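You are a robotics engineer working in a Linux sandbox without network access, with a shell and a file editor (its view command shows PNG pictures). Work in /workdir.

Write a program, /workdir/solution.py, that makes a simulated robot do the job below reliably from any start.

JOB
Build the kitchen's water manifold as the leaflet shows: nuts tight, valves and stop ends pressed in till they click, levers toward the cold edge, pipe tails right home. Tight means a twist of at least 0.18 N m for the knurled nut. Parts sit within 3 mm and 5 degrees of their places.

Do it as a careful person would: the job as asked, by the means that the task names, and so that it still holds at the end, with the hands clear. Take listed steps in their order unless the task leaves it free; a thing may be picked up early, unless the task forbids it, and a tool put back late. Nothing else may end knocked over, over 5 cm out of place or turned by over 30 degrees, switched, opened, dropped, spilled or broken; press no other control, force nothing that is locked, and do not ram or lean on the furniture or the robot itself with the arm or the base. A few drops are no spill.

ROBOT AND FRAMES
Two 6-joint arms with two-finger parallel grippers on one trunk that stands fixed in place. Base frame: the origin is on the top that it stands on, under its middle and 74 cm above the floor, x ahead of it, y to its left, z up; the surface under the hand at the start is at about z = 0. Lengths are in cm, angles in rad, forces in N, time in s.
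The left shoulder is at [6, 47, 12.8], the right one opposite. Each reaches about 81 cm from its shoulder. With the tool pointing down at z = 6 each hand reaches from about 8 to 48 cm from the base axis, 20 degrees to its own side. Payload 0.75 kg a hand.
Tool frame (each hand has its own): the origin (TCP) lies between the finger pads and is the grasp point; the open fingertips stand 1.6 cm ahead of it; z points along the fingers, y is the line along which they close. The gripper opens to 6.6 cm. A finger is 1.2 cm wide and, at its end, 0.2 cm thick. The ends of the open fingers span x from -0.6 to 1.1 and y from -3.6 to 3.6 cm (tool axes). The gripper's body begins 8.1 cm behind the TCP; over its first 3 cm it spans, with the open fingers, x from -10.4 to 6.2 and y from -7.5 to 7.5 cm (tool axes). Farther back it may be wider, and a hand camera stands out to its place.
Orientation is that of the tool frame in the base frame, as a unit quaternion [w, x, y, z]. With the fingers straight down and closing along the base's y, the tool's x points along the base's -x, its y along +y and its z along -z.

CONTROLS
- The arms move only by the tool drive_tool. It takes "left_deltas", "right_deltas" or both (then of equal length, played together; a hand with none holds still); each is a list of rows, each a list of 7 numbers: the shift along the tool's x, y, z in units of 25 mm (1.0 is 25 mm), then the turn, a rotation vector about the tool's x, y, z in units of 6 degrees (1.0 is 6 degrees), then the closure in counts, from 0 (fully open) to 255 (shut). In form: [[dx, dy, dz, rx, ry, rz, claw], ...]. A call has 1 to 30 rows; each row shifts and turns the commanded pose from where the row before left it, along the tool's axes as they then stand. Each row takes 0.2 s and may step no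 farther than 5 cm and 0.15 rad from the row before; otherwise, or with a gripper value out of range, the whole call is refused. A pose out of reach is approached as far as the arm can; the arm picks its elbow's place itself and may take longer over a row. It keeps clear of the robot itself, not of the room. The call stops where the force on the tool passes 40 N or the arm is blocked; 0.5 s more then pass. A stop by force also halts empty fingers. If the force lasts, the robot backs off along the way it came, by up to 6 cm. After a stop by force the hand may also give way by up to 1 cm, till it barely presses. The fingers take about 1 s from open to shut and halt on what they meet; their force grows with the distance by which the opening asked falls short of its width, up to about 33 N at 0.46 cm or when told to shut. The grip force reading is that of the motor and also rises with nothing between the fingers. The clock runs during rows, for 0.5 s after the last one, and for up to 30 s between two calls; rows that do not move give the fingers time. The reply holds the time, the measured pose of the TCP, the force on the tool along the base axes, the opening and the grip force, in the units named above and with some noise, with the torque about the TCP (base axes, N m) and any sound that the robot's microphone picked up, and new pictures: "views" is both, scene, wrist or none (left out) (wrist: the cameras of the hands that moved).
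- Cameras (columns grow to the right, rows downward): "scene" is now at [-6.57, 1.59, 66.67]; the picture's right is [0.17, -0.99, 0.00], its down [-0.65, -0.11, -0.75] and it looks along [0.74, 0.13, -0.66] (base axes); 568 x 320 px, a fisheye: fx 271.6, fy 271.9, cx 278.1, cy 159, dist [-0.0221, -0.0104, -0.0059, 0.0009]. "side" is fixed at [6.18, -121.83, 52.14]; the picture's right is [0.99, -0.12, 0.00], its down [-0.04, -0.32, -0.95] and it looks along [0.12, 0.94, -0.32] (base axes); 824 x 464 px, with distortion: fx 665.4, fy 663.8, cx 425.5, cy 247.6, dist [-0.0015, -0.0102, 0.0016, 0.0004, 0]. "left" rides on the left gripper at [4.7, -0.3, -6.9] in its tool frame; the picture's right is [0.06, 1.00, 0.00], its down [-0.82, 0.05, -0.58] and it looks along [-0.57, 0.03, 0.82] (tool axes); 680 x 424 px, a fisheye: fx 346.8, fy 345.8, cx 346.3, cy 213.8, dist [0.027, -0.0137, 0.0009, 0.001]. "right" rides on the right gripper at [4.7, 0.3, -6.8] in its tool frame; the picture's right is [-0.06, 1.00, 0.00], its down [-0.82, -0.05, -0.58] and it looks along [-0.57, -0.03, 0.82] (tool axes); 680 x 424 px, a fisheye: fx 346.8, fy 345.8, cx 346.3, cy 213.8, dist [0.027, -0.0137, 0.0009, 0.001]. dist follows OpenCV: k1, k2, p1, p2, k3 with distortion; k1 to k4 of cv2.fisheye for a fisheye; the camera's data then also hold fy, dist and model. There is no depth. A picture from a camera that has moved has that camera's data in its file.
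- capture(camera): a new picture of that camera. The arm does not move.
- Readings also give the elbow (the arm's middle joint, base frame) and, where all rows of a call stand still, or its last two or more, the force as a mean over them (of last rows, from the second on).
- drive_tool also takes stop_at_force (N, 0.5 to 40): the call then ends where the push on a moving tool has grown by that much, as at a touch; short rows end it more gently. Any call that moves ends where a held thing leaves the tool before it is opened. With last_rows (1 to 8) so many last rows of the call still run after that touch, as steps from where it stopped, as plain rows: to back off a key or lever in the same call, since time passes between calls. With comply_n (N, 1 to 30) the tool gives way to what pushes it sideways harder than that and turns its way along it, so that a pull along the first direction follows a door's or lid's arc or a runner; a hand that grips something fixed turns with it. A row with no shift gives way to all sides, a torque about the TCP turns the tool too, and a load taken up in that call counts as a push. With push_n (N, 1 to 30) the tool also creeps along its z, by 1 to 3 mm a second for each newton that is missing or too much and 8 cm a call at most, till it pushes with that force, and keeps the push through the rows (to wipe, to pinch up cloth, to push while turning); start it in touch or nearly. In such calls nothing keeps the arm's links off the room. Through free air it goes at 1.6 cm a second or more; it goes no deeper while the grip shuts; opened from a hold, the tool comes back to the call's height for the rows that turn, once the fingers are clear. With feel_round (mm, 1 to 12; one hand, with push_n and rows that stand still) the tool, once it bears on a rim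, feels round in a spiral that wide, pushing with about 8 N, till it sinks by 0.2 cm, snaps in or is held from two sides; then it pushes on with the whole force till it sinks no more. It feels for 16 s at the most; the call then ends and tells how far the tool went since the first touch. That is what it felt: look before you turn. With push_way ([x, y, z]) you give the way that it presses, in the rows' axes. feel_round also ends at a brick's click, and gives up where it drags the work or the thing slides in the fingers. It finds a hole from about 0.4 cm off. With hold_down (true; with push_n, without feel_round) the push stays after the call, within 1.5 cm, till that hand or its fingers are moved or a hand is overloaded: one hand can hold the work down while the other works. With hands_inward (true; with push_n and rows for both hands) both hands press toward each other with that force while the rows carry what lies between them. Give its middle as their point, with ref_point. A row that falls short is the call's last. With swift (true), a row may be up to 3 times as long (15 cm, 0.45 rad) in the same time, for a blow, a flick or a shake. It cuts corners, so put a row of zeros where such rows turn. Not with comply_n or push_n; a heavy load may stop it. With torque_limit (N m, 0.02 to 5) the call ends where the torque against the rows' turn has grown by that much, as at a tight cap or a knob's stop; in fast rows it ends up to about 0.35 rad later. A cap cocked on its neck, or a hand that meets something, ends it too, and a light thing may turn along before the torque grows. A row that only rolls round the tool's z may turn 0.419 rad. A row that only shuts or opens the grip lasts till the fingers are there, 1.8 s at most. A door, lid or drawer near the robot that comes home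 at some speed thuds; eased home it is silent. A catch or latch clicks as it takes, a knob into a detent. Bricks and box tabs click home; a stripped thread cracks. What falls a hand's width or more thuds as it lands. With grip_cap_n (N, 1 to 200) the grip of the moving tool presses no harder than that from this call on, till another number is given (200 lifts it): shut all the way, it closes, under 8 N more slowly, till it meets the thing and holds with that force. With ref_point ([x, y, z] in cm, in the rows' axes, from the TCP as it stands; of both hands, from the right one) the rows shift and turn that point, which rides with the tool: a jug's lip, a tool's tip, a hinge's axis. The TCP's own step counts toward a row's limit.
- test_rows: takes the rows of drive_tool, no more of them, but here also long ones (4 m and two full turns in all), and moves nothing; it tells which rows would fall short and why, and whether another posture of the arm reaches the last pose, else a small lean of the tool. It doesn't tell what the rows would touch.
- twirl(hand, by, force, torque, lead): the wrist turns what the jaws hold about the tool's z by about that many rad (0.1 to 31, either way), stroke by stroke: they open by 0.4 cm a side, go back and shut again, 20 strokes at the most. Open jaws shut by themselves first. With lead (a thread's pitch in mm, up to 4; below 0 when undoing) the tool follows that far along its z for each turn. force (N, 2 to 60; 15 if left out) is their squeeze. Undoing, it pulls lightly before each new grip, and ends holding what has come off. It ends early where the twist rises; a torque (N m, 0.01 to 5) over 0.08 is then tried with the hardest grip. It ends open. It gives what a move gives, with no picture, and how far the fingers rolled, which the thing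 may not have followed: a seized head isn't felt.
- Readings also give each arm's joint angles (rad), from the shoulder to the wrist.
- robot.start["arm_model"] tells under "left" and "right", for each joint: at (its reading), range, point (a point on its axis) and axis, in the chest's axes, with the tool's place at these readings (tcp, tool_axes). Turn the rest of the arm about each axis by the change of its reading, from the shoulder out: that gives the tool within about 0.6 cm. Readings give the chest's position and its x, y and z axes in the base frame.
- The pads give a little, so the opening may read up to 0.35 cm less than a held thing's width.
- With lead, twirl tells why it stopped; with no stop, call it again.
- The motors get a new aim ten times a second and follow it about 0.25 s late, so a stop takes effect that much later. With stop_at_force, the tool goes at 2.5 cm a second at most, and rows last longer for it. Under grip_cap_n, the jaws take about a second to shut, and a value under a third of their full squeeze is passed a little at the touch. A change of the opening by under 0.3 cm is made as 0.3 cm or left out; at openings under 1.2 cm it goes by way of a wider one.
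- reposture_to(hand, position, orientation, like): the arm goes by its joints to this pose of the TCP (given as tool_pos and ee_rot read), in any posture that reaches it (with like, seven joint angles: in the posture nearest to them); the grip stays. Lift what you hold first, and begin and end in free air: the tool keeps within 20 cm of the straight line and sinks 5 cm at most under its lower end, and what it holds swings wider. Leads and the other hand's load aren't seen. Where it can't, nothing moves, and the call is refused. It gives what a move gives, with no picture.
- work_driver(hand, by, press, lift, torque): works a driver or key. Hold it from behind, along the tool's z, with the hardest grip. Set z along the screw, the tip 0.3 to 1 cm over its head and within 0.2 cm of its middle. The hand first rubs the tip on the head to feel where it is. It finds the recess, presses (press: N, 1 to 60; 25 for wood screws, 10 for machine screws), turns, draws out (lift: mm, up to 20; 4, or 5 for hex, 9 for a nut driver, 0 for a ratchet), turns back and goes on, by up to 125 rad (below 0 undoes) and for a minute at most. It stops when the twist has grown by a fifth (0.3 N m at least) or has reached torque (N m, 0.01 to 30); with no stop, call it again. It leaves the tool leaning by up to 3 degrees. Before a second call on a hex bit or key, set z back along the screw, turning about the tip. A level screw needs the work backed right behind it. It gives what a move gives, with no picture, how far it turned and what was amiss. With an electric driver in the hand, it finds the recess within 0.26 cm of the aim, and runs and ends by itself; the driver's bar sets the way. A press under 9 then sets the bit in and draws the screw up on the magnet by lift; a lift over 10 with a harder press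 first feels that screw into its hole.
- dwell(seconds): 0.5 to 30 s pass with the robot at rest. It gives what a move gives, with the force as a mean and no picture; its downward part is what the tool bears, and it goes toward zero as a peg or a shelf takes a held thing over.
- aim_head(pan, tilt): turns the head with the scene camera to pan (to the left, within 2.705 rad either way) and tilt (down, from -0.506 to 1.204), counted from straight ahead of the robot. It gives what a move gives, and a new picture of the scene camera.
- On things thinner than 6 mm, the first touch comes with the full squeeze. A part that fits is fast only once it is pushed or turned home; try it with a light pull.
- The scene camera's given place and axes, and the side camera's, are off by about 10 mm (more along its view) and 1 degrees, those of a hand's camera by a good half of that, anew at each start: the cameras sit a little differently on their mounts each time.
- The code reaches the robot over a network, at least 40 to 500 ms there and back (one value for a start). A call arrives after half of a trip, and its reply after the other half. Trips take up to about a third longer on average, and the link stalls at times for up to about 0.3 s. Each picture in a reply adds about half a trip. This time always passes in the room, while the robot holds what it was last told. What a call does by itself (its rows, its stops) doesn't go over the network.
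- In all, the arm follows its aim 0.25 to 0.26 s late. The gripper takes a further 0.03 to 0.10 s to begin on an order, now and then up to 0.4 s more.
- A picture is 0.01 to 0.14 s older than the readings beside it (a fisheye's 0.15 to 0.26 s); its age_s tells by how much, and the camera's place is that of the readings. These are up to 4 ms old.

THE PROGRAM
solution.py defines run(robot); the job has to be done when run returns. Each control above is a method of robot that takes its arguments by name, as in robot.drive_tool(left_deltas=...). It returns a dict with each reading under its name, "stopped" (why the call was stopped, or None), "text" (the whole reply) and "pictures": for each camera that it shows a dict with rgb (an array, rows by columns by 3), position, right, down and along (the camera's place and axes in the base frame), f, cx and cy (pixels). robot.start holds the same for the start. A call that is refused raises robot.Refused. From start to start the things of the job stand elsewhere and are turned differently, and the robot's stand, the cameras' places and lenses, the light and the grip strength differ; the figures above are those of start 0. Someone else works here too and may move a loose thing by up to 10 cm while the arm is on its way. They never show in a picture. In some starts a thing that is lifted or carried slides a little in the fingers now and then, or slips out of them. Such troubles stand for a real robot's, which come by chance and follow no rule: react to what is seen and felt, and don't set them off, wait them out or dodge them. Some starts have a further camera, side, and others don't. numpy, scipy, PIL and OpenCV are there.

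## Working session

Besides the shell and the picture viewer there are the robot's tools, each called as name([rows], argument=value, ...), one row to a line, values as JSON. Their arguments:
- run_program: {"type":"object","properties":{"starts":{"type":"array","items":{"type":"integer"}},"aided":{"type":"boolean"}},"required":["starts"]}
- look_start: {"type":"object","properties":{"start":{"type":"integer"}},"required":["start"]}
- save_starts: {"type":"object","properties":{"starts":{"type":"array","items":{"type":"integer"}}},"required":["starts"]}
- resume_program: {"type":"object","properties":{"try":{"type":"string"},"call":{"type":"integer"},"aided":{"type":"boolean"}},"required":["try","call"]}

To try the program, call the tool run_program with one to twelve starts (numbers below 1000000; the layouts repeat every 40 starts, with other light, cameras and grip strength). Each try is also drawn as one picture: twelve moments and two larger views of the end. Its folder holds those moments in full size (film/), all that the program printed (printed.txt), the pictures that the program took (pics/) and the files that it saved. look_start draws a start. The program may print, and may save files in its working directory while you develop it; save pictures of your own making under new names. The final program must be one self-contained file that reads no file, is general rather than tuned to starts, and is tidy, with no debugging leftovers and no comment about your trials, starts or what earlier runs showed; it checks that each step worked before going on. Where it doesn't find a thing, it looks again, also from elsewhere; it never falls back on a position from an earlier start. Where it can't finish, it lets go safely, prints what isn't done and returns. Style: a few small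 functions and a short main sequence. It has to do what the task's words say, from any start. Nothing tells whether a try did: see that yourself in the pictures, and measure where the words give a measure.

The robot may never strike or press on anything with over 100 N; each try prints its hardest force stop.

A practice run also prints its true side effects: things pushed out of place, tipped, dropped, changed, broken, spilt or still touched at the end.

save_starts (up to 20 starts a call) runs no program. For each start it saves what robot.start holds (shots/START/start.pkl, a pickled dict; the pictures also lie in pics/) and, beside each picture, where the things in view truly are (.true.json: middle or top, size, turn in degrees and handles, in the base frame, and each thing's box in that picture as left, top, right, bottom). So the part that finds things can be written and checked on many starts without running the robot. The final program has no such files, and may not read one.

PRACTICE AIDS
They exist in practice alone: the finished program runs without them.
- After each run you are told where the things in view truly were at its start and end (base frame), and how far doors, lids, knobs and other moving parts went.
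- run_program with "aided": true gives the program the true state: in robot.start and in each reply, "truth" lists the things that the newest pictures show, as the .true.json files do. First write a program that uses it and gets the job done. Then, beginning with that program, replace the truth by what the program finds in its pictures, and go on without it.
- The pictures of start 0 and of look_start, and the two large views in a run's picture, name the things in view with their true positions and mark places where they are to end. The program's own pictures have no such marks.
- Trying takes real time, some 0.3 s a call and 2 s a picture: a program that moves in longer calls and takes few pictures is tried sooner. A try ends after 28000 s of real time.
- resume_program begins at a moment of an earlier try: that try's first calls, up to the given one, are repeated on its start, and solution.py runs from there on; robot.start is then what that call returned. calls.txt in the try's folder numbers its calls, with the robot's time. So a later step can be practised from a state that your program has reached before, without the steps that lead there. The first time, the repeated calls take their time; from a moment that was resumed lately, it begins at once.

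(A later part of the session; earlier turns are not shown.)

View /workdir/out/a.png

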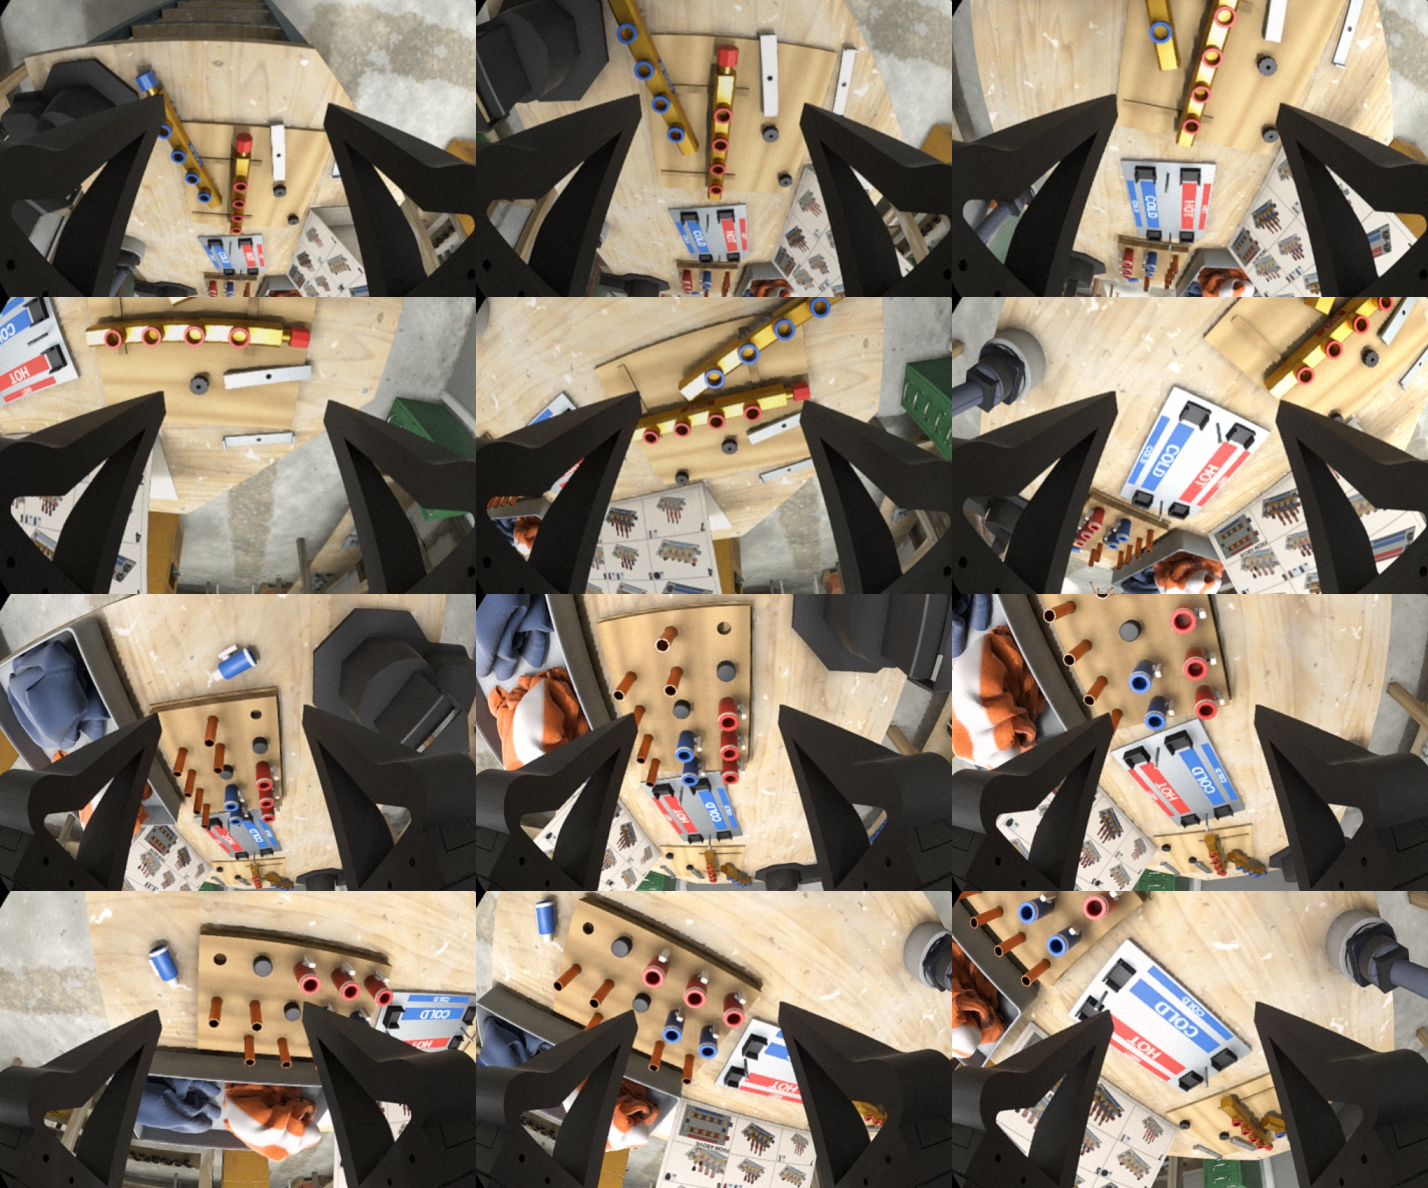

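```bash
cd /workdir; cat dev/e11.py; tail -42 runs/015_start6/notes.txt | cut -c1-220; grep -v settle runs/018_start6/notes.txt | cut -c1-170 | tail -64 | awk 'NR%2==1'
```

```text
def main(robot):
    B=restore(robot,'013_start6/ck119.pkl')
    for x in (-10.8,10.8):
        part=[t for t in B.loose if t.name=='nut'][0]; local=shift(x,0,5.4)
        c,arm,hold,width,sym=direct(B,part,B.plate.pose@local); note('nut',c,arm.side,hold[:3,0]); local=local@sym
        hold=hold@inv(PAD)@shift(z=-.1)
        pick(B,arm,part,hold,width); note('hold',inv(arm.hold)[:3,3])
        v=look(B,arm,shift(z=3)@B.plate.pose@local@arm.hold); refit(B,B.plate,v,(.005,.005,.05,.5,.5,.1)); note('hold',inv(arm.hold)[:3,3])
        T=B.plate.pose@local
        arm.settle(shift(z=1)@T@arm.hold,2*UP,.1); descend(arm,T,(.4,0,-.4))
        for k in range(12):
            todo=arm.sign*arm.joints[5]+2.7
            for j in range(4):
                s=roll(arm,todo/4,torque_limit=.15,views='wrist' if j==3 else 'none'); note('roll',k,gap(T,arm.held.pose)/U,arm.force,tq(arm),arm.opening,(arm.aim-arm.joints)/DEG,s,sounds(arm))
                if s: break
            if s: break
            arm.grip(3.4); roll(arm,-5.4); arm.grip(0); note('regrip',gap(T,arm.held.pose)/U,arm.force,tq(arm),arm.opening)
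        for j in range(12):
            s=roll(arm,.03); note('creep',gap(T,arm.held.pose)/U,arm.force,tq(arm),arm.opening,(arm.aim-arm.joints)/DEG,s,sounds(arm))
        arm.grip(3.4)
        arm.held=None; arm.move(arm.pose@shift(z=-4),pace=1); resync(arm,arm.pose@shift(z=-2))
        B.loose.remove(part); B.fitted.append(part)
        v=look(B,arm,facing(T[:3,3]+(0,0,1),heading(-arm.pose[:3,0]),0,16)); refit(B,B.plate,v,(.005,.005,.05,.5,.5,.1)); refit(B,part,v,(.03,.03,.05,.5,.5,.5)); note('result',gap(B.plate.pose@local,part.pose)/U)
        checkpoint(B); break
regrip [  2.32  -4.41 144.49   0.28  -0.22  -0.84] [-0.4  4.6  0.7] [-0.17 -0.1  -0.02] 2.4
roll 3 [ 1.35 -1.55 68.   -0.06 -0.25 -0.84] [-0.7  2.8  1.5] [-0.39 -0.1   0.01] 2.4 [-0.02 -0.6   0.01 -0.17 -0.27 -0.66] None []
roll 3 [ 0.24  1.14 -9.15 -0.16  0.08 -0.85] [0.  0.7 0.2] [0.08 0.06 0.06] 2.4 [-0.08 -0.6   0.01  0.   -0.39 -0.89] None []
roll 3 [ -1.16   3.55 -86.58   0.11   0.25  -0.87] [ 0.8 -1.3  3.3] [-0.01 -0.16 -0.02] 2.4 [-0.02 -0.6   0.01  0.12 -0.27 -0.77] None []
roll 3 [  -2.61    5.77 -164.19    0.33    0.01   -0.89] [ 0.1  1.6 -0.6] [ 0.14 -0.13  0.01] 2.4 [-0.02 -0.66  0.01  0.   -0.16 -0.43] None []
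regrip [  2.43  -4.7  144.48   0.26  -0.22  -0.91] [ 2.1 -4.5  2.5] [0.21 0.23 0.08] 2.4
roll 4 [ 1.34 -1.55 67.77 -0.11 -0.26 -0.92] [-0.1  3.6  2.1] [-0.39 -0.2  -0.02] 2.38 [-0.08 -0.66  0.01 -0.17 -0.27 -0.48] None []
roll 4 [ 0.31  1.29 -9.15 -0.22  0.12 -0.91] [0.  3.5 2.1] [-0.01  0.03  0.03] 2.35 [-0.02 -0.66  0.01  0.   -0.39 -0.89] None []
roll 4 [ -1.04   3.59 -86.57   0.13   0.3   -0.94] [ 1.8 -3.2  0. ] [-0.04 -0.21  0.06] 2.32 [-0.02 -0.66 -0.1   0.23 -0.04 -0.77] None []
roll 4 [  -2.41    5.67 -164.03    0.38    0.01   -0.98] [ 1.7 -1.8  0.5] [-0.01 -0.13 -0.02] 2.32 [-0.02 -0.66 -0.1   0.    0.13 -0.6 ] None []
regrip [  2.57  -4.64 144.47   0.22  -0.2   -0.94] [-1.4  3.7 -0.7] [-0.26 -0.17 -0.02] 2.4
roll 5 [ 1.51 -1.62 68.12 -0.06 -0.22 -0.93] [-0.3  1.3  2.1] [-0.22  0.04  0.04] 2.4 [-0.02 -0.77  0.01 -0.05 -0.16 -0.89] None []
roll 5 [ 0.14  1.09 -9.3  -0.15  0.06 -0.93] [0.5 0.4 0.7] [-0.04 -0.15  0.04] 2.4 [-0.02 -0.77  0.01  0.   -0.16 -0.71] None []
roll 5 [ -1.2    3.67 -86.46   0.11   0.2   -0.93] [-1.   3.6  0.3] [-0.34 -0.15  0.01] 2.4 [-0.02 -0.77  0.01  0.   -0.16 -0.77] None []
roll 5 [  -2.78    5.71 -164.03    0.3    -0.01   -0.96] [ 0.6 -3.1  3.8] [0.23 0.01 0.07] 2.4 [-0.08 -0.77  0.01  0.   -0.16 -0.6 ] None []
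regrip [  2.71  -4.6  144.47   0.24  -0.21  -0.95] [ 1.3  2.1 -0.3] [-0.13  0.18 -0.02] 2.4
roll 6 [ 1.5  -1.62 67.78 -0.07 -0.23 -0.96] [-1.1  4.1 -0.1] [-0.51 -0.23 -0.01] 2.4 [-0.08 -0.77  0.01  0.   -0.16 -0.57] None []
roll 6 [ 0.25  1.14 -9.14 -0.16  0.07 -0.95] [0.4 0.4 1.2] [-0.03 -0.05  0.05] 2.4 [-0.02 -0.77  0.01  0.   -0.27 -0.89] None []
roll 6 [ -1.08   3.71 -86.79   0.14   0.27  -0.97] [ 1.1 -1.2  3.5] [-0.01 -0.14  0.08] 2.35 [-0.02 -0.77  0.01  0.23 -0.16 -0.63] None []
roll 6 [  -2.55    5.62 -164.18    0.37   -0.     -0.99] [-1.1  5.6 -0.3] [-0.3  -0.09 -0.02] 2.35 [-0.02 -0.77  0.01  0.    0.02 -0.43] None []
regrip [  2.5   -4.5  144.32   0.25  -0.24  -1.  ] [ 0.4 -1.9  0.9] [0.07 0.15 0.03] 2.4
roll 7 [ 1.42 -1.39 68.   -0.12 -0.28 -0.98] [-1.   5.  -0.3] [-0.52  0.01  0.04] 2.38 [-0.08 -0.77  0.13 -0.17 -0.27 -0.84] None []
roll 7 [ 0.13  1.46 -8.82 -0.25  0.06 -1.01] [-1.5  3.8  0.2] [-0.2  -0.08  0.13] 2.35 [-0.02 -0.77  0.01 -0.17 -0.39 -1.14] None []
roll 7 [ -0.55   3.07 -56.49  -0.09   0.36  -0.98] [ 0.3 -0.2  0.2] [ 0.15 -0.07 -0.32] 2.32 [0. 0. 0. 0. 0. 0.] stopped in row 4 (left hand): the torque grew by the amount asked; the commanded pose is now the measured o
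creep [ -0.55   3.08 -56.24  -0.09   0.36  -0.99] [-0.8  0.5  0.1] [ 0.12 -0.23  0.11] 2.32 [ 0.    0.    0.   -0.11  0.   -1.95] None []
creep [ -0.72   3.13 -56.81  -0.09   0.37  -0.98] [-1.5  6.8  0.5] [-0.28 -0.28  0.25] 2.32 [ 0.11  0.    0.   -0.23  0.   -2.86] None []
creep [ -0.76   3.23 -58.19  -0.08   0.37  -0.99] [-0.5  1.6  0.9] [-0.11 -0.05  0.4 ] 2.32 [ 0.   -0.11  0.11 -0.23  0.   -3.27] None []
creep [ -0.82   3.31 -60.34  -0.08   0.37  -0.97] [-2.5  5.2  0. ] [-0.17 -0.24  0.38] 2.32 [ 0.11 -0.11  0.11 -0.23  0.   -2.81] None []
creep [ -0.82   3.31 -61.47  -0.07   0.39  -0.98] [-1.6  2.2 -1.3] [-0.12 -0.1   0.48] 2.32 [ 0.   -0.11  0.11 -0.23 -0.11 -3.38] None []
creep [ -0.88   3.39 -63.52  -0.06   0.41  -0.98] [-0.6  5.1 -1.2] [-0.13 -0.17  0.38] 2.32 [ 0.11 -0.11  0.11 -0.23 -0.11 -3.04] None []
creep [ -0.92   3.49 -64.76  -0.06   0.43  -0.98] [0.2 2.9 2.6] [-0.08 -0.07  0.47] 2.32 [ 0.11 -0.11  0.11 -0.23 -0.11 -3.55] None []
creep [ -0.98   3.57 -67.01  -0.04   0.48  -0.96] [-0.9  3.8 -0.7] [-0.15 -0.21  0.34] 2.35 [ 0.23 -0.11  0.11 -0.23 -0.11 -2.98] None []
creep [ -0.91   3.72 -68.35  -0.03   0.51  -0.97] [ 0.7 -1.1  5.2] [ 0.09 -0.07  0.5 ] 2.35 [ 0.11 -0.11  0.11 -0.11 -0.11 -3.27] None []
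creep [ -0.91   3.69 -70.06  -0.     0.52  -0.97] [ 1.3  1.6 -0.1] [-0.22 -0.06  0.44] 2.35 [ 0.23  0.    0.11 -0.11 -0.11 -3.32] None []
creep [ -1.03   3.62 -72.38  -0.01   0.55  -0.98] [-0.1  4.6 -0.4] [-0.14 -0.09  0.35] 2.38 [ 0.23  0.    0.11 -0.11 -0.11 -2.69] None []
creep [ -1.07   3.7  -74.81   0.02   0.6   -0.98] [ 1.7 -3.7  4.6] [0.22 0.11 0.16] 2.35 [ 0.29  0.    0.   -0.23 -0.11 -1.95] None []
resync [ 0.1  -0.87 -1.21 -0.01  0.56 -0.12] 1.2 []
  travel 0 None 0.3 4
  refit plate 0.93 77 [ 0.16  0.02  0.24 -0.02  0.   -0.05]
  refit nut 0.67 58 [ 0.69 -0.08 -0.12  0.34 -0.11  0.36]
result [ -0.6    2.97 -76.02  -0.05   0.13  -0.6 ]
checkpoint 202
  refit plate 0.0 0 [ 0.  0.  0. -0.  0. -0.]
  refit hot manifold 0.63 14 [ 0.02  0.03 -0.59  0.27 -0.03 -0.07]
  press 0 [ 0.07  0.26 -0.01 -0.02  0.12  1.4 ] [2.1 1.5 7.6] None []
  press 4 [ 0.38  0.28 -0.17 -0.03  0.08  1.35] [ 5.   5.9 10.6] None []
  press 8 [-0.23  0.09  0.27 -0.06 -0.04  0.7 ] [ 3.6  7.8 12. ] None []
  press 12 [-0.15 -0.02  0.33 -0.03 -0.03  0.59] [ 4.7  5.8 17.2] None []
  press 16 [-0.07 -0.    0.5  -0.03 -0.03  0.57] [-2.2 -2.9 16.4] None []
  press 20 [-0.48  0.07  0.6  -0.06 -0.16  0.17] [ 5.5  9.9 20.7] None ['heard: snap']
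  press 24 [-0.31 -0.07  0.49 -0.06 -0.14  0.16] [ 9.3 15.9 29.9] None []
  press 28 [-0.34 -0.25  0.52 -0.06 -0.14  0.17] [ 3.8  7.2 27.8] None []
  eased [-0.24 -0.15  0.46 -0.06 -0.09  0.15] [ -2.   -2.6 -10.5]
  refit plate 0.85 86 [-0.17  0.   -0.05  0.08 -0.   -0.06]
result [-0.41 -0.43  0.48 -0.02 -0.3   0.17]
pipe 1.01 right [-0.87 -0.5  -0.  ] [ 0.  0. -1.]
  refit pipe 0.58 52 [-0.   -0.24  0.03  0.04 -0.13  0.07]
  gripped 1.35 [-0.05 -0.13  0.2  -0.15 -0.07  0.02] [ 4.9  4.5 10.1]
hold [0.41 0.06 5.78]
  held 0.62 113 [ 0.71  0.23  0.23 -0.07  0.    0.2 ]
hold [0.47 0.1  5.58]
  press 0 [-0.08  0.21 -0.44 -0.16  0.03  2.74] [-4.9 -7.5 -6.9] None ['stops so far: 1, the hardest at 40 N']
  press 4 [ 0.08  0.01 -0.52 -0.07  0.11  2.71] [ -4.5 -11.2  -4.2] None ['stops so far: 1, the hardest at 40 N']
  press 8 [-0.02 -0.19 -0.52 -0.    0.06  2.44] [2.8 5.  3.9] None ['stops so far: 1, the hardest at 40 N']
  press 12 [-0.27 -0.97 -0.58  0.15  0.01  1.44] [ 6.  16.3  5. ] None ['stops so far: 1, the hardest at 40 N']
  press 16 [-0.36 -1.69 -0.57  0.31 -0.02 -0.85] [ 6.6 12.9  4.1] None ['stops so far: 1, the hardest at 40 N']
  press 20 [-0.26 -0.97 -0.31  0.29 -0.04 -2.96] [ 6.4 12.9 14.2] None ['stops so far: 1, the hardest at 40 N']
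  press 24 [-0.07 -0.3  -0.31  0.17 -0.03 -2.97] [ 3.3  6.3 14.5] None ['stops so far: 1, the hardest at 40 N']
  press 28 [-0.12 -0.15 -0.31  0.17 -0.06 -2.97] [-0.5 -0.6 15.5] None ['stops so far: 1, the hardest at 40 N']
  press 32 [-0.12 -0.15 -0.31  0.17 -0.06 -2.97] [-4.2 -8.4 13.9] None ['stops so far: 1, the hardest at 40 N']
  press 35 [-0.12 -0.15 -0.31  0.16 -0.06 -3.15] [ 3.6 10.6 23.3] None ['stops so far: 1, the hardest at 40 N']
  eased [-0.27 -0.46 -0.56  0.25 -0.08 -3.3 ] [-2.2 -4.3 -5.2]
  refit plate 0.85 28 [ 0.02  0.01 -0.43 -0.12  0.01 -0.01]
result [-0.34 -0.32 -1.23  0.29  0.11 -2.04]
```

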